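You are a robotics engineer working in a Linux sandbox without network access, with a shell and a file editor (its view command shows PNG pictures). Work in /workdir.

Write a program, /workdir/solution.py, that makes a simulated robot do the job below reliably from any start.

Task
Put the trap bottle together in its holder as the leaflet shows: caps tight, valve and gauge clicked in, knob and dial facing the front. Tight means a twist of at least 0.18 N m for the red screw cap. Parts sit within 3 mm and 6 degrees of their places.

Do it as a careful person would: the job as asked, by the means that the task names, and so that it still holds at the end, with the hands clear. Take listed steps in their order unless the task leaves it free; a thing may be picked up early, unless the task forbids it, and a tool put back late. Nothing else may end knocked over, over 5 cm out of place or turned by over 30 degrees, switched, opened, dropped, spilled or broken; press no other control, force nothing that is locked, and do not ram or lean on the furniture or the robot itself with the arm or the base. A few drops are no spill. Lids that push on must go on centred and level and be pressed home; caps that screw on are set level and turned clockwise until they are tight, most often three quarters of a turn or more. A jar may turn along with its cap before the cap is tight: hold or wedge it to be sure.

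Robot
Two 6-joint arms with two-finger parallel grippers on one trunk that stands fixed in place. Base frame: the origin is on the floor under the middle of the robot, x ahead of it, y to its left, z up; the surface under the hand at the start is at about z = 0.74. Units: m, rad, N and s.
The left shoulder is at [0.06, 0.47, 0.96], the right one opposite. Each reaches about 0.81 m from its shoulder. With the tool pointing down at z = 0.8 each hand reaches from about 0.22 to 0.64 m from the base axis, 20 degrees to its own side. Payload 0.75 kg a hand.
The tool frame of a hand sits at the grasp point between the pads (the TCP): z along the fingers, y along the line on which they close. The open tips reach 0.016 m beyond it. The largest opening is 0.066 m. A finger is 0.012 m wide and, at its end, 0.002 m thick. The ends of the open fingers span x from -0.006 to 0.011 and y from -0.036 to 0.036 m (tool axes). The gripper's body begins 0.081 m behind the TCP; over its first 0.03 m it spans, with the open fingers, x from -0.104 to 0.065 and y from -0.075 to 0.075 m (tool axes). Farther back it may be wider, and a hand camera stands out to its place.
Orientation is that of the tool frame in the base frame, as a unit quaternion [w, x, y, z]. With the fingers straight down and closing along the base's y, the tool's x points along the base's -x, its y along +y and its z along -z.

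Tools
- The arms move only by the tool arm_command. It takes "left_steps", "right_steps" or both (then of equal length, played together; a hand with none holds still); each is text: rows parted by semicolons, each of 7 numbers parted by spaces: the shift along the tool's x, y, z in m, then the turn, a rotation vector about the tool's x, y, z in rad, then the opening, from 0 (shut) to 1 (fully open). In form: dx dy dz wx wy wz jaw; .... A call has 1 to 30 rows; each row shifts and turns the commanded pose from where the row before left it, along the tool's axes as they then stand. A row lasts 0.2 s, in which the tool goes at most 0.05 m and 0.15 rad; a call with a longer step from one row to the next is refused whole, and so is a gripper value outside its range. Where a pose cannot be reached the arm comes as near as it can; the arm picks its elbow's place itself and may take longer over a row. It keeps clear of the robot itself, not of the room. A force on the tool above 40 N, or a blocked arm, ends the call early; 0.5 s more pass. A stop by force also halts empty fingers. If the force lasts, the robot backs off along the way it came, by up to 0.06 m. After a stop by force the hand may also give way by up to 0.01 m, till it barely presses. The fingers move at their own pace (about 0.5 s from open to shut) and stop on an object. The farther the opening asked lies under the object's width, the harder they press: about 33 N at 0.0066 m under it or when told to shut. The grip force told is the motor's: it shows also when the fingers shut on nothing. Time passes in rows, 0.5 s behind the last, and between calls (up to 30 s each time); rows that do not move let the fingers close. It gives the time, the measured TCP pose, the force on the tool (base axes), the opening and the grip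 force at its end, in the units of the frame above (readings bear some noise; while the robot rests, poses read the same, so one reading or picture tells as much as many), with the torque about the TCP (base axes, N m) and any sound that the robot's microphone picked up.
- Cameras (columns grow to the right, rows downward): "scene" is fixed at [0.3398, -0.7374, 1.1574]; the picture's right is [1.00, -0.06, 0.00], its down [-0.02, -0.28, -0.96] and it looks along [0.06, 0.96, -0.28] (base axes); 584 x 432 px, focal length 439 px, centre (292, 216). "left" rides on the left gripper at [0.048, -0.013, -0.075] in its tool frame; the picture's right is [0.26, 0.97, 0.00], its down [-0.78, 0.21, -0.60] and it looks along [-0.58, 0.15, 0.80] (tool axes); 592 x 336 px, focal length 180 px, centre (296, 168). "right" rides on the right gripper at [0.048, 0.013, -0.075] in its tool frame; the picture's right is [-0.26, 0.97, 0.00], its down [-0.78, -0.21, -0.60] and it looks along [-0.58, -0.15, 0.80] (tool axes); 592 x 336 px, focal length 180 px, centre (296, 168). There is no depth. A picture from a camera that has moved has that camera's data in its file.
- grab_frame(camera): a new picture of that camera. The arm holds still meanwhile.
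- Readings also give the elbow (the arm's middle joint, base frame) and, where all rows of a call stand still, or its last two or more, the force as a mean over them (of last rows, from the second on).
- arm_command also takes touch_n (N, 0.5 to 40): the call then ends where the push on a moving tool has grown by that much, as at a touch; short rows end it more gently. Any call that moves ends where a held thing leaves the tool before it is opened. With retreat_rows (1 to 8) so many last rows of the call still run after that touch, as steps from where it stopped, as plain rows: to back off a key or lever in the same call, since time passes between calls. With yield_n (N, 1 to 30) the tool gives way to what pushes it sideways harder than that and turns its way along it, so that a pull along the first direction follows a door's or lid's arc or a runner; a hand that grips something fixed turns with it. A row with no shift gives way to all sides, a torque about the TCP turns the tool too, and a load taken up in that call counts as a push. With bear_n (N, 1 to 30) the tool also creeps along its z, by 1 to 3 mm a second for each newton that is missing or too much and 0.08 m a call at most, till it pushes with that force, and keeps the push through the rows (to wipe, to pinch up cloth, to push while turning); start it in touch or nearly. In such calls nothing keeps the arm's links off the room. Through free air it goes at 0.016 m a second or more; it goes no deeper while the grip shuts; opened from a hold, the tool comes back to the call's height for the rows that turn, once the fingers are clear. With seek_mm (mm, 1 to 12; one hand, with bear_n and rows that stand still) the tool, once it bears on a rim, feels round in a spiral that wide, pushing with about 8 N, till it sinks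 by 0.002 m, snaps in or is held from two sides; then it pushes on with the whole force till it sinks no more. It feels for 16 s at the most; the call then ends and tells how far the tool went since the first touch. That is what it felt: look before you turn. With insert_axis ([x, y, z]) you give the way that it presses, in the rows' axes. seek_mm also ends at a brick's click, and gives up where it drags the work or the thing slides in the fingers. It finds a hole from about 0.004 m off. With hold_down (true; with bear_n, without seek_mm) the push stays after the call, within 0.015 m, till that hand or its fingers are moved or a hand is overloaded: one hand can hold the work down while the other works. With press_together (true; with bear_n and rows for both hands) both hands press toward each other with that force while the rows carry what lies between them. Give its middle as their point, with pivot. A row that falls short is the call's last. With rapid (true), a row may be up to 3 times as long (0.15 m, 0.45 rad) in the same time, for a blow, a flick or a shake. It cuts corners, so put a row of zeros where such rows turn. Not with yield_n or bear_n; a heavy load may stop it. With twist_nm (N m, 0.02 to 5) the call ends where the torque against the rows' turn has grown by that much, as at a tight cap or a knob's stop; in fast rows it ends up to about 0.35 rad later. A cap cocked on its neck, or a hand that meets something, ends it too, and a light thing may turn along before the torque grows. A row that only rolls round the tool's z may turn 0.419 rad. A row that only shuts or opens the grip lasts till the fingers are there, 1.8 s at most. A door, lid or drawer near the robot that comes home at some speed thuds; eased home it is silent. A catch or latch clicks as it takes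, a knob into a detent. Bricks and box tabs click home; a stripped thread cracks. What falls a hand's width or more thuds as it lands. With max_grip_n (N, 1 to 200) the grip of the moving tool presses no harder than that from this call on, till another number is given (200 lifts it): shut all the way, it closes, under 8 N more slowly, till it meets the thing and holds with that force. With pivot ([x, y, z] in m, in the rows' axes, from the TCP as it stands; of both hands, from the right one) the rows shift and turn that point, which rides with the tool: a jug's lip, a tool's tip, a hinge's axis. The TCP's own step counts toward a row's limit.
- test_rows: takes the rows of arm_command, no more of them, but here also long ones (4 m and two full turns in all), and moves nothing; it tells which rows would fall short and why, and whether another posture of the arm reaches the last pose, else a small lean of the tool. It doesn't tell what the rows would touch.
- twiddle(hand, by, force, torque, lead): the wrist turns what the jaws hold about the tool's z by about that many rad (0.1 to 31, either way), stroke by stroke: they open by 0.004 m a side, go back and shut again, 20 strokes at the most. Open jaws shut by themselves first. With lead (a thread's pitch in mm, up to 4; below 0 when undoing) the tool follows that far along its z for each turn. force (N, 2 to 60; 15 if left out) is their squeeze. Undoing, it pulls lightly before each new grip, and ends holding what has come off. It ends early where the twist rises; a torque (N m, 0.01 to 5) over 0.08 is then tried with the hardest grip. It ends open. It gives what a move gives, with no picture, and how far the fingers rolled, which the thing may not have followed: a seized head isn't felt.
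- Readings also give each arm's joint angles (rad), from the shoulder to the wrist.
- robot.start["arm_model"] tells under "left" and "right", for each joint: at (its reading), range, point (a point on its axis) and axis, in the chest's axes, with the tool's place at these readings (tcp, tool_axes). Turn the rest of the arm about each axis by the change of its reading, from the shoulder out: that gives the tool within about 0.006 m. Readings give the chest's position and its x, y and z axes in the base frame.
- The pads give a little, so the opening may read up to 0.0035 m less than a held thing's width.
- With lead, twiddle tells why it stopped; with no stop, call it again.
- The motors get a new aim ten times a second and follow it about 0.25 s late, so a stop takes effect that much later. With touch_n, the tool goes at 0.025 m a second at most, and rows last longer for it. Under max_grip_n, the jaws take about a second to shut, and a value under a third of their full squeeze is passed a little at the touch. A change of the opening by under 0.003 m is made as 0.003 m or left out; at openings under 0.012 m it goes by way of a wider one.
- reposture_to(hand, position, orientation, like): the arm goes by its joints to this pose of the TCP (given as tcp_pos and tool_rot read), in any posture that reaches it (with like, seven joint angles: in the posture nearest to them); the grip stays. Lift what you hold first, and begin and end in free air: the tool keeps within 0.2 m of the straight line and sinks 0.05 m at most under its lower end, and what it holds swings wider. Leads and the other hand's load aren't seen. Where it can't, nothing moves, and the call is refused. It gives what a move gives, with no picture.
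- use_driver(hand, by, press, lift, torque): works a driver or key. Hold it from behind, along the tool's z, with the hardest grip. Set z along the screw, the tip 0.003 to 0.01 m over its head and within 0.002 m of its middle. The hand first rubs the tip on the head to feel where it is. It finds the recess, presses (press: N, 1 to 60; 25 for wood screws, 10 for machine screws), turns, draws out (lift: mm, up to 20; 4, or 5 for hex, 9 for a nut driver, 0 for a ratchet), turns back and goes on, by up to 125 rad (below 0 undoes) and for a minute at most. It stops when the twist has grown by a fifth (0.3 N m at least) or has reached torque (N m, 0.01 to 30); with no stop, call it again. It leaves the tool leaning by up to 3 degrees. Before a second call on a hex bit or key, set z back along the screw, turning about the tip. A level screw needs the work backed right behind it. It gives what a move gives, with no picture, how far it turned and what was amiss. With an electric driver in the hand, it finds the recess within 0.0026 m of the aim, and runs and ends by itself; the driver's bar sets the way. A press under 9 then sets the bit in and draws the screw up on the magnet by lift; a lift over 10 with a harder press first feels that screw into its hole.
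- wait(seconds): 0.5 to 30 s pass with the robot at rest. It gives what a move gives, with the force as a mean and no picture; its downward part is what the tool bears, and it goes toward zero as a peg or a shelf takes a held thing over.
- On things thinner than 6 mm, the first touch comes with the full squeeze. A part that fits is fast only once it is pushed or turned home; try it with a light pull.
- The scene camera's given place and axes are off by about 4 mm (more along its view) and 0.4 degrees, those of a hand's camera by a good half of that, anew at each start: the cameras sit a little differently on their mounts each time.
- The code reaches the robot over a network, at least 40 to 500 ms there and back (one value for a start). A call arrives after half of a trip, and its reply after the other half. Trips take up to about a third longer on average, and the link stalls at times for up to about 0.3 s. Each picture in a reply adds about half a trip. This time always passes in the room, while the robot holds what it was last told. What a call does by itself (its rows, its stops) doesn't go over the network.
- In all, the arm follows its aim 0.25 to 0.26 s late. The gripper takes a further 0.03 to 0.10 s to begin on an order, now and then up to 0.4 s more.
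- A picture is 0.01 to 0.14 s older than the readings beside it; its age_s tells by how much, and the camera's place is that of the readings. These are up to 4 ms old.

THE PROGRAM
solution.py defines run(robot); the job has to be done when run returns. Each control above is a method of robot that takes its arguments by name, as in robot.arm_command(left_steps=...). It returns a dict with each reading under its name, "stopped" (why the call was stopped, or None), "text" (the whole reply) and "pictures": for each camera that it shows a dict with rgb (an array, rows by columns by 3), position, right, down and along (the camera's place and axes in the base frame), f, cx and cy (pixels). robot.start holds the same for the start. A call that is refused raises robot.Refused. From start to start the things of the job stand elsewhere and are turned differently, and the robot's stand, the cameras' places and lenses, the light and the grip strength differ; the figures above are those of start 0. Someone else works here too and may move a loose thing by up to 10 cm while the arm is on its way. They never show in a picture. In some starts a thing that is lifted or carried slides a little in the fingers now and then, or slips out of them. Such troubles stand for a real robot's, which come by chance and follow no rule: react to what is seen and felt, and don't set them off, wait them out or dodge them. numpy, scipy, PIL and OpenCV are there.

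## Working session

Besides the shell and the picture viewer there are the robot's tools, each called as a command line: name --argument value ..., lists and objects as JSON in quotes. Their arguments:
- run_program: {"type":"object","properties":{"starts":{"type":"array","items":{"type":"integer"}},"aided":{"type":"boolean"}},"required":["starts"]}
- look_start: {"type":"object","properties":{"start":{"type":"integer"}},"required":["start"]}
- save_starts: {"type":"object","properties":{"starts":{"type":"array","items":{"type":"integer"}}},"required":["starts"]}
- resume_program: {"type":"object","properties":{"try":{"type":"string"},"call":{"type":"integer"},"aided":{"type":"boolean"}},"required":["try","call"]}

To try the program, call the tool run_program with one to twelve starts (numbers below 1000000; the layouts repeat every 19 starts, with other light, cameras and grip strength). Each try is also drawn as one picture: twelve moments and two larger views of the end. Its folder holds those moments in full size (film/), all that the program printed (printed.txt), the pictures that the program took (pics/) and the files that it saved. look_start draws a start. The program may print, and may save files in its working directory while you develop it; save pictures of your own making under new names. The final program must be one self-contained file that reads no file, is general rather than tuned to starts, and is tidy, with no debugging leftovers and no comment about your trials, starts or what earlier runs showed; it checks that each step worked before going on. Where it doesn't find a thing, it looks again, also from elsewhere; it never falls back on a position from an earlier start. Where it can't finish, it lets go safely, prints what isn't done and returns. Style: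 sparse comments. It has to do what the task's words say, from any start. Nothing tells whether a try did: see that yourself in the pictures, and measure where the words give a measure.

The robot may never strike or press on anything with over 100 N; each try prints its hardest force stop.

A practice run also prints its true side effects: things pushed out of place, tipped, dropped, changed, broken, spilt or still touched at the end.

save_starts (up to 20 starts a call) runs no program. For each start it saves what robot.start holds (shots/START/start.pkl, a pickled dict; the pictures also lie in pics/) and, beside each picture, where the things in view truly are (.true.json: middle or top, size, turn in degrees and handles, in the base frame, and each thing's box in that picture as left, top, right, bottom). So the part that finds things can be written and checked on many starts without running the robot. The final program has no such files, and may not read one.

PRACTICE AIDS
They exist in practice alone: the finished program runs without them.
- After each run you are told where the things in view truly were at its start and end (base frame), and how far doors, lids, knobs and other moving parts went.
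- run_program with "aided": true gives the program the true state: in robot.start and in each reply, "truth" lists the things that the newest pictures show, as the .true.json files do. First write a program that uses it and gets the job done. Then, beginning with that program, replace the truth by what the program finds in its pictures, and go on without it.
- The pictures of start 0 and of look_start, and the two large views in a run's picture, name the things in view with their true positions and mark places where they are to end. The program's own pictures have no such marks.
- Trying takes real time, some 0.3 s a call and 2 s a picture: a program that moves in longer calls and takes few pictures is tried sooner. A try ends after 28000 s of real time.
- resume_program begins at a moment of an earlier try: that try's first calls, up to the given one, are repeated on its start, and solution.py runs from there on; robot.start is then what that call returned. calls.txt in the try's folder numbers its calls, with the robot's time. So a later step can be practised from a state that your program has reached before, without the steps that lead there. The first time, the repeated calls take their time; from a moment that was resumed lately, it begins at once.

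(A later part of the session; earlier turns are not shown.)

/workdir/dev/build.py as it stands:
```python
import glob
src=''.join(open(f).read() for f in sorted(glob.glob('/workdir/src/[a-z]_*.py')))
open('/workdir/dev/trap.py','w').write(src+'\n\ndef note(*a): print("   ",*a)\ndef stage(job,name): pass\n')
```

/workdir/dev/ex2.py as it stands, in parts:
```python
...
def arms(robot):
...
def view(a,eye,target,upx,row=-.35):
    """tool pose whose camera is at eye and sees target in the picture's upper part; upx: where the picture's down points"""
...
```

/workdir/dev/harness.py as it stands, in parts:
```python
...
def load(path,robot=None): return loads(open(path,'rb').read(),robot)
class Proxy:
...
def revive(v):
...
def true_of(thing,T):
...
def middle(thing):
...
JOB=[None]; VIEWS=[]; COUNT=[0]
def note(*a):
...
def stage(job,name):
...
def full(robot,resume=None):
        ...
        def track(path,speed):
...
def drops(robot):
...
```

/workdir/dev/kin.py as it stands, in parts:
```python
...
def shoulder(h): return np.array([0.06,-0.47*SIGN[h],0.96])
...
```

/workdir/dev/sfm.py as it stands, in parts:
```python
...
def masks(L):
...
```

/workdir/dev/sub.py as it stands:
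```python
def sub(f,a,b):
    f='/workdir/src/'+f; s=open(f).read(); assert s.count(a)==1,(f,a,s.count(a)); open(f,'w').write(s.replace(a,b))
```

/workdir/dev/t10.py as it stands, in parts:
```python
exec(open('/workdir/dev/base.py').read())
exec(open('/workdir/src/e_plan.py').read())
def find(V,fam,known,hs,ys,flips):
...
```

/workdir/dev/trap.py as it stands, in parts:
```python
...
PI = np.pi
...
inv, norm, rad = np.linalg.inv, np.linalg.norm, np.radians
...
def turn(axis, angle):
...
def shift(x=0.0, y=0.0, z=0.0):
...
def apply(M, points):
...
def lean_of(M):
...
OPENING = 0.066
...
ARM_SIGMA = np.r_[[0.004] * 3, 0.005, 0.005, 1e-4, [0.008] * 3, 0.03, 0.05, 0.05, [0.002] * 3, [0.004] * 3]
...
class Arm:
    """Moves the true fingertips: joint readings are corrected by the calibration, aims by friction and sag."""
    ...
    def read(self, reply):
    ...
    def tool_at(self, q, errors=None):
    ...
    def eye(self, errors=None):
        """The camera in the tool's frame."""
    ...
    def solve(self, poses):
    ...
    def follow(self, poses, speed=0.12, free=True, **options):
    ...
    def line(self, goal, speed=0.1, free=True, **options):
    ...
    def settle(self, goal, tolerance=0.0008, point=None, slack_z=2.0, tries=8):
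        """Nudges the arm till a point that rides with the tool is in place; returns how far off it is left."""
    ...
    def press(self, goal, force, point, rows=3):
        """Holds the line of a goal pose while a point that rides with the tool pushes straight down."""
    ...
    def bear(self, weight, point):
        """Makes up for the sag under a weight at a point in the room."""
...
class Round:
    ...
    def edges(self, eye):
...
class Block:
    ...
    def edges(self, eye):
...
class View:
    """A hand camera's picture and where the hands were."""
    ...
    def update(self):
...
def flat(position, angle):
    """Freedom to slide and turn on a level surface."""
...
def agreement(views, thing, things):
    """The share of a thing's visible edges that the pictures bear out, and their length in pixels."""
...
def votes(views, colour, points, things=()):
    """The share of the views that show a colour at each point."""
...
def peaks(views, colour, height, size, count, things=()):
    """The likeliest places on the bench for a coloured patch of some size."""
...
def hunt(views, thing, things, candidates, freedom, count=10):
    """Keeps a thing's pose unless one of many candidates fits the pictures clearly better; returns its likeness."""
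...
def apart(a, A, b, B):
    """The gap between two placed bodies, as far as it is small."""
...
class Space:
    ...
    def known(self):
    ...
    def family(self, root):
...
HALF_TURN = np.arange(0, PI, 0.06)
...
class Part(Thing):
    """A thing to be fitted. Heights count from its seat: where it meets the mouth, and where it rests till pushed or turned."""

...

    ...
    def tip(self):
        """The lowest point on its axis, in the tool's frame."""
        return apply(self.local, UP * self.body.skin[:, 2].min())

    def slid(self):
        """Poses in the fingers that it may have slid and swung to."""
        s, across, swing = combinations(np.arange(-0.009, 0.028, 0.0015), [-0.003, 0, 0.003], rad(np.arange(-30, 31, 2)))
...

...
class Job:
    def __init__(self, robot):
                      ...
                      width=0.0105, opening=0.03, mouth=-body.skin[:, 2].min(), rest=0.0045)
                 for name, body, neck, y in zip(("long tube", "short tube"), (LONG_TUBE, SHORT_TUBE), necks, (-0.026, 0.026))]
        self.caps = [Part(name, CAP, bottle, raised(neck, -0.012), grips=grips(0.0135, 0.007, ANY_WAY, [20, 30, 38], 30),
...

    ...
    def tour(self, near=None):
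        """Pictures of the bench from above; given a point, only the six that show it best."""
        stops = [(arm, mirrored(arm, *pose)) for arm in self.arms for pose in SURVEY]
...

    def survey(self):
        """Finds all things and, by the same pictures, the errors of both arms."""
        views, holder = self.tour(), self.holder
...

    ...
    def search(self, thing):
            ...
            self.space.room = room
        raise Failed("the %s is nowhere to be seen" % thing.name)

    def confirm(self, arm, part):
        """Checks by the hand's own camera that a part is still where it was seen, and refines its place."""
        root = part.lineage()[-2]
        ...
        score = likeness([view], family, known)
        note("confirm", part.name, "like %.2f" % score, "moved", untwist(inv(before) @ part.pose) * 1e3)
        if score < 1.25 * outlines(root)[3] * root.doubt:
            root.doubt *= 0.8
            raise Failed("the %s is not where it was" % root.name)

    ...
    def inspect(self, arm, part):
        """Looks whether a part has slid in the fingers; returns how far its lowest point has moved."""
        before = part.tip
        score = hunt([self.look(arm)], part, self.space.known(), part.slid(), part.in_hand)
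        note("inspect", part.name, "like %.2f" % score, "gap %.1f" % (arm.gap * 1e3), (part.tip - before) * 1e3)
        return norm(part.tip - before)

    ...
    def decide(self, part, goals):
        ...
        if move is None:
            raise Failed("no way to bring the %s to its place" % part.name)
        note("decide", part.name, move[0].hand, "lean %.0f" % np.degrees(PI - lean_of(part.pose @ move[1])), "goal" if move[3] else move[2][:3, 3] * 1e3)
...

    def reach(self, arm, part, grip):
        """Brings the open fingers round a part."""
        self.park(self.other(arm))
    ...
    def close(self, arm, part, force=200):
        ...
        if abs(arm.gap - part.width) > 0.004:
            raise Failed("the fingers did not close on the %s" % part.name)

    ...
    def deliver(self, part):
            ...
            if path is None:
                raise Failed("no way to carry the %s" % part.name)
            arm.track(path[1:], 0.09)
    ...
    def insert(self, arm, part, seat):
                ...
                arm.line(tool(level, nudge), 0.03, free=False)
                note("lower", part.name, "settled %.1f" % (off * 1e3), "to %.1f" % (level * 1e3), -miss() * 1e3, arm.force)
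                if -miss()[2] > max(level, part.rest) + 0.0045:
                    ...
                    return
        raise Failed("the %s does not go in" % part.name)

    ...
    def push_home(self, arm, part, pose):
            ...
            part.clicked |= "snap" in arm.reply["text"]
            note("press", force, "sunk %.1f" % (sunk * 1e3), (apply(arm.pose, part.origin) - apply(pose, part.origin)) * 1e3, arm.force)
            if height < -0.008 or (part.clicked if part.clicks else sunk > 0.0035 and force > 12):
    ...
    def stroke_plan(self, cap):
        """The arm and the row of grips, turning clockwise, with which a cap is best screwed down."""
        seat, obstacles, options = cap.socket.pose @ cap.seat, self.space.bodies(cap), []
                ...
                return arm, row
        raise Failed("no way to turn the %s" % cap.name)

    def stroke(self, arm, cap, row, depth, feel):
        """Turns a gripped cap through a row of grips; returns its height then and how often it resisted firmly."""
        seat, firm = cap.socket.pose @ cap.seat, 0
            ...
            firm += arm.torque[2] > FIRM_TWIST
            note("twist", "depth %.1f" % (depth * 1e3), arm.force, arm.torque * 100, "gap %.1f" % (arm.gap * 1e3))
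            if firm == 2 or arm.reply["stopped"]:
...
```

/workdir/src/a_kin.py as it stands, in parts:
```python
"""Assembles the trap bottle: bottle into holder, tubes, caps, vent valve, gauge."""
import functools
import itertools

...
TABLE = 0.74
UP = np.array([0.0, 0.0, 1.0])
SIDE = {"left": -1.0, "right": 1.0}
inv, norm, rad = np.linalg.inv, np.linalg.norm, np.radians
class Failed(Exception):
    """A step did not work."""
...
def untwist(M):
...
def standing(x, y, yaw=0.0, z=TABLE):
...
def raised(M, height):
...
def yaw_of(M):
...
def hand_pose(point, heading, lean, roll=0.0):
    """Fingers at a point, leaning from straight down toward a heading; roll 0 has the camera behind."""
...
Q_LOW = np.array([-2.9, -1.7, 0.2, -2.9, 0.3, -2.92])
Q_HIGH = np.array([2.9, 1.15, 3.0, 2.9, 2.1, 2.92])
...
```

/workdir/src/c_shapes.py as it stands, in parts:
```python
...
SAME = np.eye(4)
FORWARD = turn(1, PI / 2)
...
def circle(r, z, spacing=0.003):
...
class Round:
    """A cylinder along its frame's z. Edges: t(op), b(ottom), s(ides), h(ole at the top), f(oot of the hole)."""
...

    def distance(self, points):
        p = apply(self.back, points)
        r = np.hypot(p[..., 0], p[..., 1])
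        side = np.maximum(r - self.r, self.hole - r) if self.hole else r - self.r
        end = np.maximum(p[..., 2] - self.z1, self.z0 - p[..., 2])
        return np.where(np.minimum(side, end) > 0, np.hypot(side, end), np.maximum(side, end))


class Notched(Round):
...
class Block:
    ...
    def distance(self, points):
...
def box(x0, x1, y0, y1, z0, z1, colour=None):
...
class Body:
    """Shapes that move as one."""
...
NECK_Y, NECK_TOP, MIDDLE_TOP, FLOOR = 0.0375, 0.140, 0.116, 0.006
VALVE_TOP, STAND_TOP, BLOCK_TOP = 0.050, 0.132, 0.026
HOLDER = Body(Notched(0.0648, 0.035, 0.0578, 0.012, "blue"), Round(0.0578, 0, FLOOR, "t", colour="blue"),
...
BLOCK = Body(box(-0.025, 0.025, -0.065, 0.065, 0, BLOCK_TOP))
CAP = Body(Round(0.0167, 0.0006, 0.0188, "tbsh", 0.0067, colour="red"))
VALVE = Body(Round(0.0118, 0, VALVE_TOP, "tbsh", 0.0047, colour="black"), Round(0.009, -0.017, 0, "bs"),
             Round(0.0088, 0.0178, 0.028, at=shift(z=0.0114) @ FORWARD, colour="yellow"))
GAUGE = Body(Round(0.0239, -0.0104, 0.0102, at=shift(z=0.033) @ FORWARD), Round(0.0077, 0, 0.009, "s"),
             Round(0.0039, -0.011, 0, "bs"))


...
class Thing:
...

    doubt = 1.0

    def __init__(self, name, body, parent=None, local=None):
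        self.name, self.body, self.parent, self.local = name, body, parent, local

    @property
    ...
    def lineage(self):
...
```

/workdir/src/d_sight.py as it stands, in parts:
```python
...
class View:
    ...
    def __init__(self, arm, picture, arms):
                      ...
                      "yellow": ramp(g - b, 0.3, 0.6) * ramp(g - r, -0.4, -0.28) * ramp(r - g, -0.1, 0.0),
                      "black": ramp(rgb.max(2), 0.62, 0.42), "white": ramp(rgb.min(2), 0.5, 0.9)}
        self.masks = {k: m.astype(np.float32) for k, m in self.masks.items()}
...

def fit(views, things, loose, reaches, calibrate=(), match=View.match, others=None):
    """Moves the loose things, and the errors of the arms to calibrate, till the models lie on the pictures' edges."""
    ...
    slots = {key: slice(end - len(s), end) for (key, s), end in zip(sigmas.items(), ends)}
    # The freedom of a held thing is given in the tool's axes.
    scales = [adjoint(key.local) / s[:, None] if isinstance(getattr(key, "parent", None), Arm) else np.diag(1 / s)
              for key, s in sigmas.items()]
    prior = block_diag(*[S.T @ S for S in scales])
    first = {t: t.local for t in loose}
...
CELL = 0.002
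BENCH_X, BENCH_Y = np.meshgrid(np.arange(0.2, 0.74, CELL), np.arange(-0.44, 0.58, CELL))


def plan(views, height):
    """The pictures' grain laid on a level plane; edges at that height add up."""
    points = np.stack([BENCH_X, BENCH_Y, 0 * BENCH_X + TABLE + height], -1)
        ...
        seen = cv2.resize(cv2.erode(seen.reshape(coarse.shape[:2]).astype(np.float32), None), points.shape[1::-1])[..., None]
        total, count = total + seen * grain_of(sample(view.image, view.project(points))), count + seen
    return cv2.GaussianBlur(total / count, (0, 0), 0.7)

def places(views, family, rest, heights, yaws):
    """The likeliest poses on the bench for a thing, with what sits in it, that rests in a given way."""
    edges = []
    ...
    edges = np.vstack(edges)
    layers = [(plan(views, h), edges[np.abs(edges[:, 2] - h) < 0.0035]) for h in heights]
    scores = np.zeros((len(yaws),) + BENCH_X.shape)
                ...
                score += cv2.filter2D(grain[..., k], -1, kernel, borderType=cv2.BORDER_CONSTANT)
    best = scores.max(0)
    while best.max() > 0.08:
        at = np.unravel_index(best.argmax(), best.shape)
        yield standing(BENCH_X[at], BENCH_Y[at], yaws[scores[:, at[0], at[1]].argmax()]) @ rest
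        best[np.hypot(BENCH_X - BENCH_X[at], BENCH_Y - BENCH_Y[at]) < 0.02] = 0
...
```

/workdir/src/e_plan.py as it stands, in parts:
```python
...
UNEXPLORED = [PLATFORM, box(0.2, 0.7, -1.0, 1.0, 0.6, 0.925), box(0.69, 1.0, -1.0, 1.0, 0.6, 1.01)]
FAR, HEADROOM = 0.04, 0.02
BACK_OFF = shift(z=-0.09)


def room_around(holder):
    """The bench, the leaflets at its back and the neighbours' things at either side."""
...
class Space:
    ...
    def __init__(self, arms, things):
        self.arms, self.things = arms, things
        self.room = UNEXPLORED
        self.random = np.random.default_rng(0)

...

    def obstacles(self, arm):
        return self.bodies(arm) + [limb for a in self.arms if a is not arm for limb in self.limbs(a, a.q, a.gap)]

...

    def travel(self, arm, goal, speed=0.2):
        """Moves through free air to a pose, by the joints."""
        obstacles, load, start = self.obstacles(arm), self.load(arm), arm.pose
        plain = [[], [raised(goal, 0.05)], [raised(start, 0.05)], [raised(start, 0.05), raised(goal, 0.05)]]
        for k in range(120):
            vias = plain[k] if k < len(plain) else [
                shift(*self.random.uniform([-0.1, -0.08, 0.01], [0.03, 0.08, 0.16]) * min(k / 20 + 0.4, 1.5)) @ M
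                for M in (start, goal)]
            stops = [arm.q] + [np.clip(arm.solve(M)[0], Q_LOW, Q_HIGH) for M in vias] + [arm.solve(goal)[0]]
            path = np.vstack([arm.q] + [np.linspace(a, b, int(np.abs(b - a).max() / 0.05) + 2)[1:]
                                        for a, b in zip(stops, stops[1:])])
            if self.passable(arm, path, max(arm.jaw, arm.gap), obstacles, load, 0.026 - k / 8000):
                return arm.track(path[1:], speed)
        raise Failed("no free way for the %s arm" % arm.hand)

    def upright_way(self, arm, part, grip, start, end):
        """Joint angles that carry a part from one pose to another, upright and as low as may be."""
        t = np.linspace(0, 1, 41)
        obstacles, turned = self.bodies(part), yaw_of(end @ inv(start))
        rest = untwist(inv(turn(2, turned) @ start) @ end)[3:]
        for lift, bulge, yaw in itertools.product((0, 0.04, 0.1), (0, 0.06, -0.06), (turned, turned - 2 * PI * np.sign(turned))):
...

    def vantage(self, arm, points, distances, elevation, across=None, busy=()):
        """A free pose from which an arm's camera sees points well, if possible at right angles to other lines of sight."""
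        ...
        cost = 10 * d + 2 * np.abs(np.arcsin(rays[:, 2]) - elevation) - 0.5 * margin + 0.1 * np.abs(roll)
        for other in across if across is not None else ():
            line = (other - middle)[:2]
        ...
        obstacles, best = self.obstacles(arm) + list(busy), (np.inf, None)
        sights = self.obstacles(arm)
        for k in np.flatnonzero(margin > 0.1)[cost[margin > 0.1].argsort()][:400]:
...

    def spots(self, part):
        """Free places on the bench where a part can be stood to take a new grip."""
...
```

View /workdir/v/a.png

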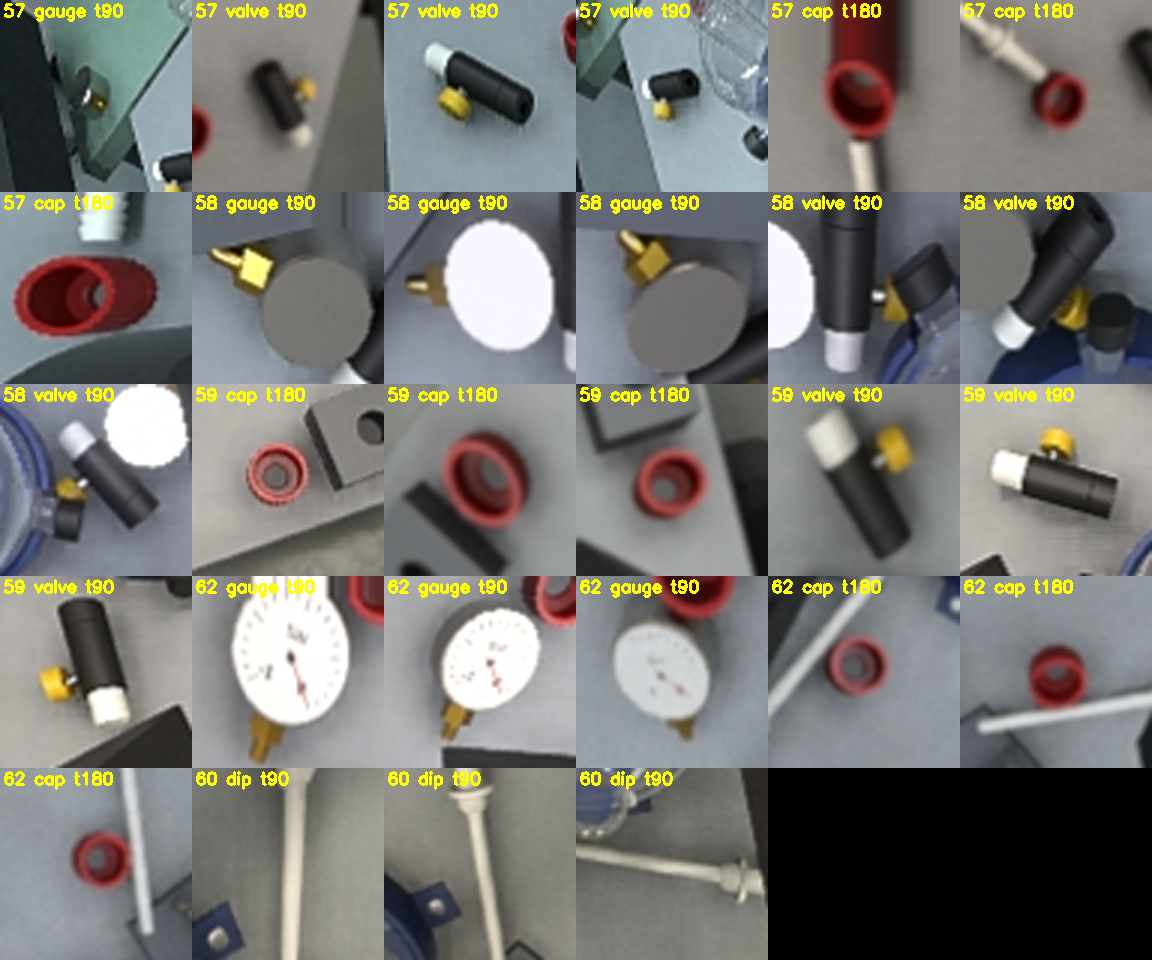

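```bash
cd /workdir && cp -r src src_v27 && cat > dev/p2.py <<'EOF'
from sub import sub
sub('c_shapes.py','''CAP = Body(Round(0.0167, 0.0006, 0.0188, "tbsh", 0.0067, colour="red"))''',
'''CAP = Body(Round(0.0167, 0.0006, 0.0188, "tbsf", 0.0135, colour="red"), Round(0.014, 0.0165, 0.0188, "h", 0.0067, colour="red"))''')
sub('c_shapes.py','''Round(0.009, -0.017, 0, "bs"),''','''Round(0.009, -0.017, 0, "bs", colour="white"),''')
D='d_sight.py'
sub(D,'''"white": ramp(rgb.min(2), 0.5, 0.9)}''','''"white": ramp(rgb.min(2), 0.5, 0.9),
                      "bright": ramp(rgb.min(2), 1.05, 1.25)}''')
sub(D,'''    # The freedom of a held thing is given in the tool's axes.
    scales = [adjoint(key.local) / s[:, None] if isinstance(getattr(key, "parent", None), Arm) else np.diag(1 / s)
              for key, s in sigmas.items()]
''','''    scales = [(axes_of(key) if key in loose else np.eye(len(s))) / s[:, None] for key, s in sigmas.items()]
''')
sub(D,'''def fit(views''','''def axes_of(thing):
    """A thing's freedom is given in its parent's axes, and about the TCP if it is held."""
    return adjoint(thing.local) if isinstance(thing.parent, Arm) else np.kron(np.eye(2), thing.local[:3, :3])


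def fit(views''')
sub(D,'''"""The likeliest poses on the bench for a thing, with what sits in it, that rests in a given way."""''','''"""The likeliest places and yaws on the bench for a thing, with what sits in it, that rests in a given way."""''')
sub(D,'''yaws[scores[:, at[0], at[1]].argmax()]) @ rest''','''yaws[scores[:, at[0], at[1]].argmax()])''')
sub(D,'''BENCH_X, BENCH_Y = np.meshgrid(np.arange(0.2, 0.74, CELL), np.arange(-0.44, 0.58, CELL))''','''BENCH_X, BENCH_Y = np.meshgrid(np.arange(0.19, 0.76, CELL), np.arange(-0.46, 0.62, CELL))''')
EOF
cd dev && python p2.py && python build.py && cat > t22.py <<'EOF'
from harness import *
def lying(body,*turns):
    out=[]
    for M in turns:
        p=apply(M,body.skin); out.append(shift(*-(p.min(0)+p.max(0))[:2]/2,-p[:,2].min())@M)
    return out
FT=np.arange(0,2*PI,0.13)
SPEC={'long':([FORWARD],[0.0105],HALF_TURN,[0,PI]),'short':([FORWARD],[0.0105],HALF_TURN[::2],[0,PI]),
 'cap':([SAME,turn(0,PI),FORWARD],[0.018],HALF_TURN[::3],[0]),'valve':([FORWARD@turn(2,s*PI/2) for s in(1,-1)],[0.012],FT,[0]),
 'gauge':([inv(FORWARD)],[0.0206],[0],FT)}
for s in map(int,sys.argv[1:]):
    job,views,at=load(f'/workdir/runs/028_start{s}/drops.pkl'); JOB[0]=job
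    for v in views: revive(v)
    T=list({t['name']+str(np.round(t['centre'],2)):t for v in views for t in v.truth or [] if t['centre'][2]>0.7}.values())
    for p in job.parts[1:]:
        if p.name=='right cap': continue
        turns,heights,yaws,flips=[v for k,v in SPEC.items() if k in p.name][0]; t0=time.time(); known=job.space.known(); out=[]
        for ri,rest in enumerate(lying(p.body,*turns)):
            p.local=SAME; n=0
            for M in places(views,[p],rest,heights,yaws):
                if any(apart(p.body,M@rest,t.body,t.pose)<-0.004 for t in known): continue
                p.local=M@rest; near=best_views(views,p,7); sc=[]
                for f in flips:
                    p.local=M@turn(2,f)@rest; sc.append(likeness(near,[p],known+[p]))
                p.local=M@turn(2,flips[np.argmax(sc)])@rest
                fit(near,[p],{p:np.array([.005,.005,.003,.1,.1,.1])},[3,1.5,0],others=known+[p])
                out.append((likeness(near,[p],known+[p]),ri,n,p.local,colour_share(near,[p],known+[p]))); n+=1
                if n==5: break
        out.sort(key=lambda o:-o[0]); txt=[]
        for o in out[:5]:
            p.local=o[3]; t=true_of(p,T); txt.append('%.2f/%.1f r%d n%d %s'%(o[0],o[4],o[1],o[2],'d%.0f t%.0f/%s'%(norm(middle(p)-t['centre'])*1e3,np.degrees(lean_of(p.pose)),t['tilt']) if t else '-'))
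        p.local=None; print(s,p.name[:5],'%.0fs'%(time.time()-t0),' | '.join(txt),flush=True)
EOF
(python t22.py 57 58 60 > /tmp/o1 2>&1 & python t22.py 59 62 > /tmp/o2 2>&1; wait); cat /tmp/o1 /tmp/o2
```

```text
57 long  2s 0.67/0.9 r0 n0 d5 t91/90 | 0.26/0.3 r0 n3 d151 t90/90 | 0.26/0.3 r0 n2 d147 t89/90 | 0.25/0.3 r0 n1 d193 t91/90 | 0.25/0.3 r0 n4 d179 t90/90
57 short 2s 0.22/0.0 r0 n0 d340 t92/99 | 0.12/0.0 r0 n2 d277 t89/99 | 0.11/0.0 r0 n3 d346 t90/99 | 0.11/0.0 r0 n4 d381 t88/99 | 0.10/0.0 r0 n1 d302 t89/99
57 left  3s 0.61/1.0 r1 n0 d4 t179/180 | 0.49/1.0 r0 n0 d4 t0/180 | 0.32/1.0 r2 n1 d5 t98/180 | 0.08/0.0 r0 n2 d109 t7/180 | 0.08/0.0 r0 n1 d165 t2/180
57 valve 4s 0.08/0.2 r1 n0 d142 t92/90 | 0.07/0.1 r0 n3 d430 t96/90 | 0.07/0.2 r0 n1 d128 t91/90 | 0.06/0.2 r0 n2 d190 t91/90 | 0.06/0.2 r1 n2 d170 t95/90
57 gauge 3s 0.17/0.5 r0 n2 d250 t93/90 | 0.16/0.5 r0 n1 d638 t91/90 | 0.15/0.5 r0 n0 d846 t93/90 | 0.13/0.5 r0 n3 d560 t92/90 | 0.12/0.5 r0 n4 d722 t91/90
58 long  2s 0.42/0.9 r0 n0 d461 t90/0 | 0.39/0.8 r0 n1 d444 t89/0 | 0.38/0.8 r0 n2 d426 t91/0 | 0.30/0.5 r0 n3 d190 t90/0 | 0.29/0.4 r0 n4 d210 t87/0
58 short 2s 0.15/0.0 r0 n4 d83 t87/99 | 0.12/0.0 r0 n2 d114 t91/99 | 0.11/0.0 r0 n1 d376 t90/99 | 0.11/0.0 r0 n0 d419 t92/99 | 0.10/0.0 r0 n3 d331 t87/99
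58 left  3s 0.68/1.0 r0 n0 d3 t1/0 | 0.58/1.0 r0 n1 d3 t1/0 | 0.53/1.0 r1 n0 d3 t180/0 | 0.53/1.0 r1 n1 d3 t180/0 | 0.31/1.0 r2 n1 d4 t95/0
58 valve 4s 0.41/0.9 r1 n0 d2 t89/90 | 0.31/0.6 r0 n3 d15 t89/90 | 0.09/0.3 r1 n2 d273 t87/90 | 0.07/0.3 r1 n1 d349 t91/90 | 0.07/0.3 r0 n1 d291 t88/90
58 gauge 3s 0.34/0.5 r0 n0 d20 t87/90 | 0.15/0.5 r0 n2 d411 t89/90 | 0.14/0.5 r0 n1 d209 t93/90 | 0.13/0.5 r0 n3 d321 t94/90 | 0.12/0.5 r0 n4 d372 t92/90
60 long  2s 0.67/1.0 r0 n0 d3 t90/90 | 0.39/0.9 r0 n2 d23 t90/90 | 0.38/0.9 r0 n1 d19 t91/90 | 0.26/0.5 r0 n3 d190 t89/90 | 0.26/0.5 r0 n4 d191 t90/90
60 short 2s 0.22/0.0 r0 n0 d247 t92/99 | 0.12/0.0 r0 n1 d199 t89/99 | 0.12/0.0 r0 n3 d462 t90/99 | 0.12/0.0 r0 n2 d421 t91/99 | 0.11/0.0 r0 n4 d324 t87/99
60 left  3s 0.72/1.0 r0 n0 d3 t0/0 | 0.72/1.0 r0 n1 d3 t1/0 | 0.52/1.0 r1 n0 d3 t179/0 | 0.50/1.0 r1 n1 d3 t180/0 | 0.34/1.0 r2 n1 d4 t94/0
60 valve 4s 0.10/0.3 r1 n3 - | 0.09/0.1 r0 n3 - | 0.08/0.2 r1 n0 - | 0.08/0.2 r0 n0 - | 0.06/0.2 r1 n1 -
60 gauge 3s 0.15/0.5 r0 n1 d282 t96/0 | 0.14/0.5 r0 n0 d512 t89/0 | 0.13/0.5 r0 n3 d174 t90/0 | 0.11/0.5 r0 n4 d414 t91/0 | 0.08/0.5 r0 n2 d380 t87/0
59 long  2s 0.30/0.3 r0 n4 - | 0.30/0.6 r0 n1 - | 0.30/0.3 r0 n2 - | 0.29/0.3 r0 n0 - | 0.28/0.6 r0 n3 -
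59 short 2s 0.32/0.8 r0 n2 d7 t91/99 | 0.12/0.0 r0 n0 d259 t88/99 | 0.12/0.0 r0 n1 d302 t92/99 | 0.10/0.0 r0 n4 d294 t91/99 | 0.09/0.0 r0 n3 d177 t87/99
59 left  3s 0.75/1.0 r0 n0 d6 t0/0 | 0.57/1.0 r1 n1 d5 t179/180 | 0.51/1.0 r1 n0 d6 t180/0 | 0.48/0.9 r0 n1 d5 t4/180 | 0.24/0.9 r2 n0 d16 t92/0
59 valve 4s 0.51/0.9 r0 n0 d6 t89/90 | 0.36/0.7 r1 n3 d11 t89/90 | 0.13/0.1 r1 n0 d115 t88/90 | 0.12/0.1 r0 n1 d123 t84/90 | 0.12/0.1 r0 n3 d145 t103/90
59 gauge 3s 0.15/0.5 r0 n0 d231 t88/0 | 0.14/0.5 r0 n2 d386 t88/0 | 0.13/0.5 r0 n1 d198 t88/0 | 0.10/0.5 r0 n3 d163 t95/0 | 0.10/0.5 r0 n4 d309 t87/0
62 long  2s 0.72/1.0 r0 n0 d5 t91/90 | 0.48/1.0 r0 n2 d22 t91/90 | 0.47/0.9 r0 n1 d27 t90/90 | 0.26/0.3 r0 n4 d161 t89/90 | 0.26/0.4 r0 n3 d175 t89/90
62 short 2s 0.54/0.9 r0 n4 d4 t99/99 | 0.22/0.0 r0 n3 d380 t92/99 | 0.15/0.0 r0 n0 d344 t89/99 | 0.15/0.0 r0 n1 d295 t97/99 | 0.14/0.0 r0 n2 d318 t97/99
62 left  3s 0.61/1.0 r1 n0 d4 t179/180 | 0.52/0.9 r1 n1 d3 t180/180 | 0.49/0.9 r0 n0 d4 t2/180 | 0.41/0.9 r0 n1 d2 t2/180 | 0.24/0.8 r2 n2 d5 t88/180
62 valve 4s 0.25/0.7 r1 n0 d9 t90/90 | 0.16/0.5 r0 n0 d33 t89/90 | 0.08/0.1 r0 n1 d398 t100/90 | 0.08/0.3 r0 n2 d272 t91/90 | 0.08/0.1 r1 n2 d406 t99/90
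62 gauge 3s 0.38/0.5 r0 n0 d6 t86/90 | 0.17/0.5 r0 n4 d286 t89/90 | 0.14/0.5 r0 n1 d301 t88/90 | 0.12/0.5 r0 n3 d263 t89/90 | 0.07/0.5 r0 n2 d405 t87/90
```

```bash
cd /workdir && grep -n "bright\|def axes_of\|tbsf" src/*.py | cut -c1-120 && cat > dev/p3.py <<'EOF'
from sub import sub
D='d_sight.py'
sub(D,'''def plan(views, height):
    """The pictures' grain laid on a level plane; edges at that height add up."""''','''def plan(views, height, colour):
    """The pictures' grain and one of their colours laid on a level plane; what is at that height adds up."""''')
sub(D,'''        total, count = total + seen * grain_of(sample(view.image, view.project(points))), count + seen
''','''        pixels = view.project(points)
        tint = sample(view.masks[colour], pixels) if colour in view.masks else np.ones(BENCH_X.shape)
        total, count = total + seen * np.dstack([grain_of(sample(view.image, pixels)), tint]), count + seen
''')
sub(D,'''    layers = [(plan(views, h), edges[''','''    layers = [(plan(views, h, family[0].body.shapes[0].colour), edges[''')
sub(D,'''    best = scores.max(0)
    while best.max() > 0.08:''','''    best = scores.max(0) * ramp(cv2.GaussianBlur(layers[0][0][..., 2], (0, 0), 3), 0, 0.3)
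    while best.max() > 0.05:''')
EOF
cd dev && python p3.py && python build.py && sed -i "s/'short':(\[FORWARD\]/'short':([turn(1,rad(97)),turn(1,rad(79))]/" t22.py && (python t22.py 57 58 60 > /tmp/o1 2>&1 & python t22.py 59 62 > /tmp/o2 2>&1; wait); cat /tmp/o1 /tmp/o2 | grep -v left | cut -c1-130
```

```text
src/c_shapes.py:177:CAP = Body(Round(0.0167, 0.0006, 0.0188, "tbsf", 0.0135, colour="red"), Round(0.014, 0.0165, 0.0188,
src/d_sight.py:63:                      "bright": ramp(rgb.min(2), 1.05, 1.25)}
src/d_sight.py:146:def axes_of(thing):
57 long  2s 0.67/0.9 r0 n0 d5 t91/90 | 0.28/0.5 r0 n3 d145 t90/90 | 0.28/0.4 r0 n4 d150 t90/90 | 0.28/0.4 r0 n2 d144 t89/90 | 0.27
57 short 4s 0.33/0.8 r0 n0 d3 t96/99 | 0.13/0.5 r0 n3 d35 t97/99 | 0.12/0.5 r0 n1 d18 t86/99 | 0.12/0.4 r1 n1 d10 t85/99 | 0.11/0.
57 valve 4s 0.47/0.9 r1 n0 d4 t90/90 | 0.15/0.5 r0 n2 d9 t92/90 | 0.09/0.4 r1 n1 d235 t96/90 | 0.09/0.3 r1 n2 d255 t96/90 | 0.09/0
57 gauge 3s 0.16/0.5 r0 n0 d845 t88/90 | 0.16/0.5 r0 n1 d638 t92/90 | 0.15/0.5 r0 n4 d813 t92/90 | 0.13/0.5 r0 n3 d560 t92/90 | 0.
58 long  2s 0.42/0.9 r0 n0 d461 t90/0 | 0.39/0.8 r0 n1 d444 t89/0 | 0.38/0.8 r0 n2 d426 t91/0 | 0.37/0.9 r0 n4 d481 t88/0 | 0.26/0
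58 short 5s 0.20/0.6 r0 n0 d12 t96/99 | 0.16/0.6 r1 n0 d6 t75/99 | 0.12/0.3 r0 n1 d151 t92/99 | 0.11/0.4 r1 n2 d144 t79/99 | 0.08/
58 valve 4s 0.41/0.9 r1 n0 d2 t89/90 | 0.31/0.6 r0 n0 d15 t89/90 | 0.09/0.3 r1 n1 d273 t88/90 | 0.07/0.3 r0 n1 d289 t89/90 | 0.07/
58 gauge 3s 0.34/0.5 r0 n0 d20 t88/90 | 0.16/0.5 r0 n2 d412 t89/90 | 0.15/0.5 r0 n4 d248 t90/90 | 0.14/0.5 r0 n1 d208 t94/90 | 0.1
60 long  2s 0.67/1.0 r0 n0 d3 t90/90 | 0.39/0.9 r0 n2 d23 t90/90 | 0.38/0.9 r0 n1 d19 t91/90 | 0.26/0.5 r0 n3 d190 t89/90 | 0.26/0
60 short 4s 0.45/0.9 r0 n0 d4 t99/99 | 0.20/0.6 r1 n0 d6 t86/99 | 0.11/0.4 r1 n4 d10 t82/99 | 0.10/0.3 r0 n1 d189 t97/99 | 0.10/0.
60 valve 4s 0.11/0.4 r1 n3 - | 0.10/0.4 r0 n2 - | 0.08/0.4 r0 n1 - | 0.07/0.4 r1 n0 - | 0.07/0.3 r1 n4 -
60 gauge 3s 0.15/0.5 r0 n1 d282 t96/0 | 0.14/0.5 r0 n0 d512 t89/0 | 0.13/0.5 r0 n3 d174 t90/0 | 0.11/0.5 r0 n4 d414 t91/0 | 0.08/0
59 long  2s 0.30/0.3 r0 n4 - | 0.30/0.6 r0 n1 - | 0.30/0.3 r0 n2 - | 0.29/0.3 r0 n0 - | 0.28/0.6 r0 n3 -
59 short 4s 0.53/1.0 r0 n0 d6 t99/99 | 0.31/0.8 r1 n0 d7 t89/99 | 0.13/0.3 r1 n1 d21 t82/99 | 0.11/0.3 r1 n3 d119 t90/99 | 0.10/0.
59 valve 4s 0.51/0.9 r0 n0 d6 t89/90 | 0.37/0.7 r1 n0 d11 t89/90 | 0.25/0.6 r1 n1 d20 t91/90 | 0.24/0.6 r0 n1 d22 t91/90 | 0.16/0.
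59 gauge 3s 0.17/0.5 r0 n1 d202 t90/0 | 0.14/0.5 r0 n0 d231 t86/0 | 0.14/0.5 r0 n2 d387 t90/0 | 0.13/0.5 r0 n3 d194 t96/0 | 0.11/0
62 long  2s 0.72/1.0 r0 n0 d5 t91/90 | 0.48/1.0 r0 n2 d22 t91/90 | 0.47/0.9 r0 n1 d27 t90/90 | 0.26/0.3 r0 n4 d161 t89/90 | 0.26/0
62 short 5s 0.54/0.9 r0 n0 d4 t100/99 | 0.38/0.8 r1 n1 d6 t87/99 | 0.13/0.4 r0 n4 d237 t102/99 | 0.12/0.5 r0 n1 d27 t96/99 | 0.11/
62 valve 4s 0.22/0.6 r1 n0 d12 t93/90 | 0.17/0.5 r0 n0 d26 t90/90 | 0.15/0.6 r0 n1 d19 t94/90 | 0.15/0.3 r0 n2 d4 t90/90 | 0.10/0.
62 gauge 3s 0.38/0.5 r0 n0 d5 t87/90 | 0.17/0.5 r0 n4 d284 t88/90 | 0.14/0.5 r0 n1 d301 t89/90 | 0.12/0.5 r0 n3 d263 t89/90 | 0.08
```

```bash
cd /workdir && cat > dev/p4.py <<'EOF'
from sub import sub
import re
sub('a_kin.py','import functools\n','import collections\nimport functools\n')
sub('c_shapes.py','''    doubt = 1.0

    def __init__(self, name, body, parent=None, local=None):
        self.name, self.body, self.parent, self.local = name, body, parent, local
''','''    doubt, lost, store = 1.0, False, None

    def __init__(self, name, body, looks=None, parent=None, local=None):
        self.name, self.body, self.looks, self.parent, self.local = name, body, looks, parent, local
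''')
sub('c_shapes.py','''Round(0.0077, 0, 0.009, "s"),
             Round(0.0039, -0.011, 0, "bs"))''','''Round(0.0077, 0, 0.009, "s"),
             Round(0.0039, -0.011, 0, "bs"))
DIAL = circle(0.013, 0.0102)[0][:, ::-1] + 0.033 * UP''')
sub('c_shapes.py','''    def distance(self, points):
        return np.min([s.distance(points) for s in self.shapes], 0)
''','''    def distance(self, points):
        return np.min([s.distance(points) for s in self.shapes], 0)

    def resting(self, turned, middle=None):
        """Its pose on level ground when turned in some way, with a point of it over the origin."""
        x, y, _ = apply(turned, self.middle if middle is None else np.array(middle))
        return shift(-x, -y, -apply(turned, self.skin)[:, 2].min()) @ turned
''')
s=open('/workdir/src/e_plan.py').read()
a=s.index('    def travel(self'); b=s.index('    def upright_way')
s=s[:a]+'''    def travel(self, arm, goal, speed=0.2):
        """Moves through free air to a pose, by the joints; a load stays low and over the bench if it can."""
        obstacles, load, start = self.obstacles(arm), self.load(arm), arm.pose
        routes = [[], [raised(goal, 0.05)], [raised(start, 0.05)], [raised(start, 0.05), raised(goal, 0.05)]]
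        routes += [[shift(*self.random.uniform([-0.1, -0.08, 0.0], [0.04, 0.08, 0.16]) * size) @ M for M in (start, goal)]
                   for size in np.linspace(0.3, 1.5, 120)]
        paths = []
        for vias in routes:
            stops = [arm.q] + [np.clip(arm.solve(M)[0], Q_LOW, Q_HIGH) for M in vias] + [arm.solve(goal)[0]]
            path = np.vstack([arm.q] + [np.linspace(a, b, int(np.abs(b - a).max() / 0.05) + 2)[1:]
                                        for a, b in zip(stops, stops[1:])])
            tips = arm.tool_at(path)[:, :3, 3]
            risk = tips[1:, 2] - TABLE + 5 * np.maximum(self.middle[0] - 0.14 - tips[1:, 0], 0) if load else 0.1
            paths.append((len(path) / 5000 + (risk * norm(np.diff(tips, axis=0), axis=1)).sum(), path))
        for wanted, (_, path) in itertools.product((0.024, 0.017, 0.011), sorted(paths, key=lambda p: p[0])):
            if self.passable(arm, path, max(arm.jaw, arm.gap), obstacles, load, wanted):
                return arm.track(path[1:], speed)
        raise Failed("no free way for the %s arm" % arm.hand)

'''+s[b:]
a=s.index('    def spots(self')
s=s[:a]+'''    def spots(self, part, rests, count):
        """Free places on the bench, the nearest first, where a part can be put down to take a new grip."""
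        r = max(norm(apply(rest, part.body.skin)[:, :2], axis=1).max() for rest in rests)
        room, obstacles, free = Body(Round(r, 0, part.body.radius)), self.bodies(part), []
        points = self.middle + np.transpose(combinations(np.arange(-0.14, 0.13, 0.04), np.arange(-0.28, 0.33, 0.04)))
        for point in points[norm(points - part.pose[:2, 3], axis=1).argsort()]:
            if (len(free) < count and all(norm(point - other) > part.spacing for other in free)
                    and self.gap([(room, standing(*point, z=TABLE + 0.025))], []) > 0.02
                    and self.gap([(room, standing(*point, z=TABLE + 0.04))], []) > 0.02
                    and min(apart(room, standing(*point), *b) for b in obstacles) > 0.025):
                free.append(point)
        return [(None, standing(*point, yaw) @ rest) for point in free for yaw in rad(range(0, 360, 20)) for rest in rests]

    def choose(self, part, grips, goals, spots=()):
        """The first move of the best way to bring a part to a goal. Goals and spots are pairs of parent and pose."""
        held = part.parent in self.arms
        if held:
            grips = [Grip(inv(part.local), part.width, 0)] + grips
        targets = [(part.parent, part.pose), *goals, *spots]
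        states = np.array([pose for _, pose in targets])
        heights = np.array([0 if parent in self.arms else part.clear_of(parent) for parent, _ in targets])
        tools = states[:, None] @ np.array([grip.pose for grip in grips])
        skin = hand_body("left", 30).skin
        above = (tools[..., 2, :3] @ skin[ConvexHull(skin).vertices].T).min(-1) + tools[..., 2, 3] > TABLE - 0.003
        margin = np.zeros((2,) + above.shape)
        for M in (tools, shift(z=heights)[:, None] @ tools, tools @ BACK_OFF):
            margin[:, above] = np.maximum(margin[:, above], [1 - arm.margin(M[above]) for arm in self.arms])
        margin = np.hstack((1 - margin) * above)
        cost = np.where(margin > 0.02, 1.5 * (1 - margin) ** 2 + np.tile([grip.dislike for grip in grips], 2), np.inf)
        cost[1:] += 2 * norm(states[1:, :2, 3] - states[0, :2, 3], axis=1)[:, None]
        if held:
            cost[0] = np.inf
            cost[0, self.arms.index(part.parent) * len(grips)] = 0
        obstacles, checked = self.bodies(part), {(0, g) for g in range(cost.shape[1]) if held}
        for _ in range(600):
            value = np.r_[np.inf, np.zeros(len(goals)), np.full(len(spots), np.inf)]
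            for _ in range(4):
                onward = cost + value[:, None]
                total = cost + onward[1:].min(0) + 2
                value = np.minimum(value, total.min(1))
            if not np.isfinite(value[0]):
                return None
            moves, state = [], 0
            while not moves or state > len(goals):
                g = total[state].argmin()
                moves.append((state, g, onward[1:, g].argmin() + 1))
                state = moves[-1][2]
            for a, g, b in moves:
                arm, grip = self.arms[g // len(grips)], grips[g % len(grips)]
                for s in {a, b}:
                    if (s, g) not in checked:
                        checked.add((s, g))
                        gap = min(self.clearance(arm, arm.solve(states[s] @ grip.pose @ shift(z=-z))[0],
                                                 grip.width + part.slack, obstacles) for z in (0, 0.03, 0.09))
                        cost[s, g] += np.inf if gap < 0.002 else 100 * max(0.004 - gap, 0)
                if part.weight and np.isfinite(cost[[a, b], g]).all() and self.upright_way(
                        arm, part, grip.pose, raised(states[a], heights[a]), raised(states[b], heights[b])) is None:
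                    cost[b, g] = np.inf
            if all(np.isfinite(cost[[a, b], g]).all() for a, g, b in moves):
                a, g, b = moves[0]
                note("plan", [(self.arms[g // len(grips)].hand, "lean %.0f" % np.degrees(PI - lean_of(grips[g % len(grips)].pose)),
                               getattr(targets[b][0], "name", None), "tilt %.0f" % np.degrees(lean_of(states[b]))) for a, g, b in moves])
                return Move(self.arms[g // len(grips)], grips[g % len(grips)], *targets[b])
        return None
'''
s=s.replace('''                    and self.gap([(room, standing(*point, z=TABLE + 0.04))], []) > 0.02
''','')
s=s.replace('''BACK_OFF = shift(z=-0.09)
''','''BACK_OFF = shift(z=-0.09)
Grip = collections.namedtuple("Grip", "pose width dislike")
Move = collections.namedtuple("Move", "arm grip parent pose")
''')
s=s.replace('''        self.room = UNEXPLORED
''','''        self.room, self.middle = UNEXPLORED, None
''')
open('/workdir/src/e_plan.py','w').write(s)
EOF
cd dev && python p4.py && cat > /workdir/src/f_job.py <<'EOF'


# ---------------------------------------------------------------- the job

ANY_WAY, BOTH_ROLLS = np.arange(0, 360, 15), (0, 180)
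HALF_TURN, FULL_TURN = np.arange(0, PI, 0.06), np.arange(0, 2 * PI, 0.13)
IN_HOLE = np.array([0.0005, 0.0005, 0.0003, 0.012, 0.012, 0.05])
IN_HAND = np.array([0.003, 0.0005, 0.003, 0.03, 0.09, 0.03])
ON_SEAT = np.array([0.001, 0.001, 0.004, 0.03, 0.03, 0.05])
FALLEN = np.array([0.005, 0.005, 0.003, 0.1, 0.1, 0.1])
ANCHOR = np.array([0.001, 0.001, 0.0007, 0.001, 0.001, 0.005])
NUDGES = [(0, 0, 0), (0, 0, 0), (0.0012, 0, 0.04), (-0.0012, 0, -0.04), (0, 0.0012, 0.08), (0, -0.0012, -0.08)]
THREAD_DEPTH, THREAD_PITCH, FIRM_TWIST = 0.009, 0.0035, 0.3
# Poses of the left hand (x, y, z, heading, lean, roll); the right hand mirrors them.
PARKED = (0.33, 0.55, 1.04, 0, 10, 0)
SURVEY = [(0.3, 0.38, 0.99, -30, 40, 0), (0.42, 0.2, 0.98, -40, 5, 0), (0.32, 0.01, 0.98, 30, 45, -150),
          (0.47, 0.24, 0.99, 30, 35, 150), (0.4, 0.08, 0.98, -50, 15, 0), (0.28, -0.03, 0.97, -10, 40, 0),
          (0.47, 0.02, 0.98, -90, 40, -150), (0.4, 0.05, 1.0, -70, 50, -150), (0.57, 0.22, 0.99, -100, 50, 150)]
# How a thing is searched for: the ways it can rest, the heights of its level edges, the yaws to scan,
# the further yaws to tell apart, and the least likeness that counts as found.
Looks = collections.namedtuple("Looks", "rests heights yaws flips least")


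def mirrored(arm, x, y, z, heading, lean, roll):
    s = -SIDE[arm.hand]
    return hand_pose([x, s * y, z], rad(s * heading), rad(lean), rad(s * roll))


def grips(height, depth, width, headings, leans, liked, rolls=(0,)):
    """Tool poses in a part's frame."""
    return [Grip(hand_pose([0, 0, height], *rad(angles)) @ shift(z=-depth), width, abs(angles[1] - liked) / 50)
            for angles in itertools.product(headings, leans, rolls)]


class Part(Thing):
    """A thing to be fitted. Heights count from its seat: where it meets the mouth, and where it rests till pushed or turned."""

    weight, spacing, spins, spare_grips, guide, in_hand = 0.0, 0.07, ANY_WAY, [], None, IN_HAND
    clicks = screws = clicked = done = False

    def __init__(self, name, body, looks, socket, seat, store=None, place=None, **facts):
        super().__init__(name, body, looks, store, place)
        self.socket, self.seat, self.store, self.place = socket, seat, store, place
        self.hover, self.grip = facts["mouth"] + 0.007, facts["grips"][0]
        self.__dict__.update(facts)

    @property
    def width(self):
        return self.grip.width

    @property
    def opening(self):
        return min(self.width + self.slack, OPENING)

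    @property
    def origin(self):
        return self.local[:3, 3]

    @property
    def tip(self):
        """The lowest point on its axis, in the tool's frame."""
        return apply(self.local, UP * self.body.skin[:, 2].min())

    def clear_of(self, parent):
        """How high it has to be lifted to come free."""
        return HEADROOM + (0 if parent is None else self.hover if parent is self.socket else self.mouth)

    def slid(self):
        """Poses in the fingers that it may have slid and swung to."""
        s, across, swing = combinations(np.arange(-0.009, 0.028, 0.0015), [-0.003, 0, 0.003], rad(np.arange(-30, 31, 2)))
        x, _, z = -self.local[:3, 2]
        return turn(1, swing) @ shift(s * x + across * z, 0, s * z - across * x) @ self.local

    def askew(self):
        """Poses in which it may be stuck on its seat or in its store."""
        seat, tilts = self.seat if self.parent is self.socket else self.place, rad(np.arange(-21, 22, 3))
        height, x, y = combinations(np.arange(-0.002, min(self.hover, 0.06), 0.002), tilts, tilts)
        return seat @ turn(0, x) @ turn(1, y) @ shift(z=height) @ turn(2, yaw_of(inv(seat) @ self.local))


def make_things():
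    """The holder, the two stores, and the parts in the leaflet's order."""
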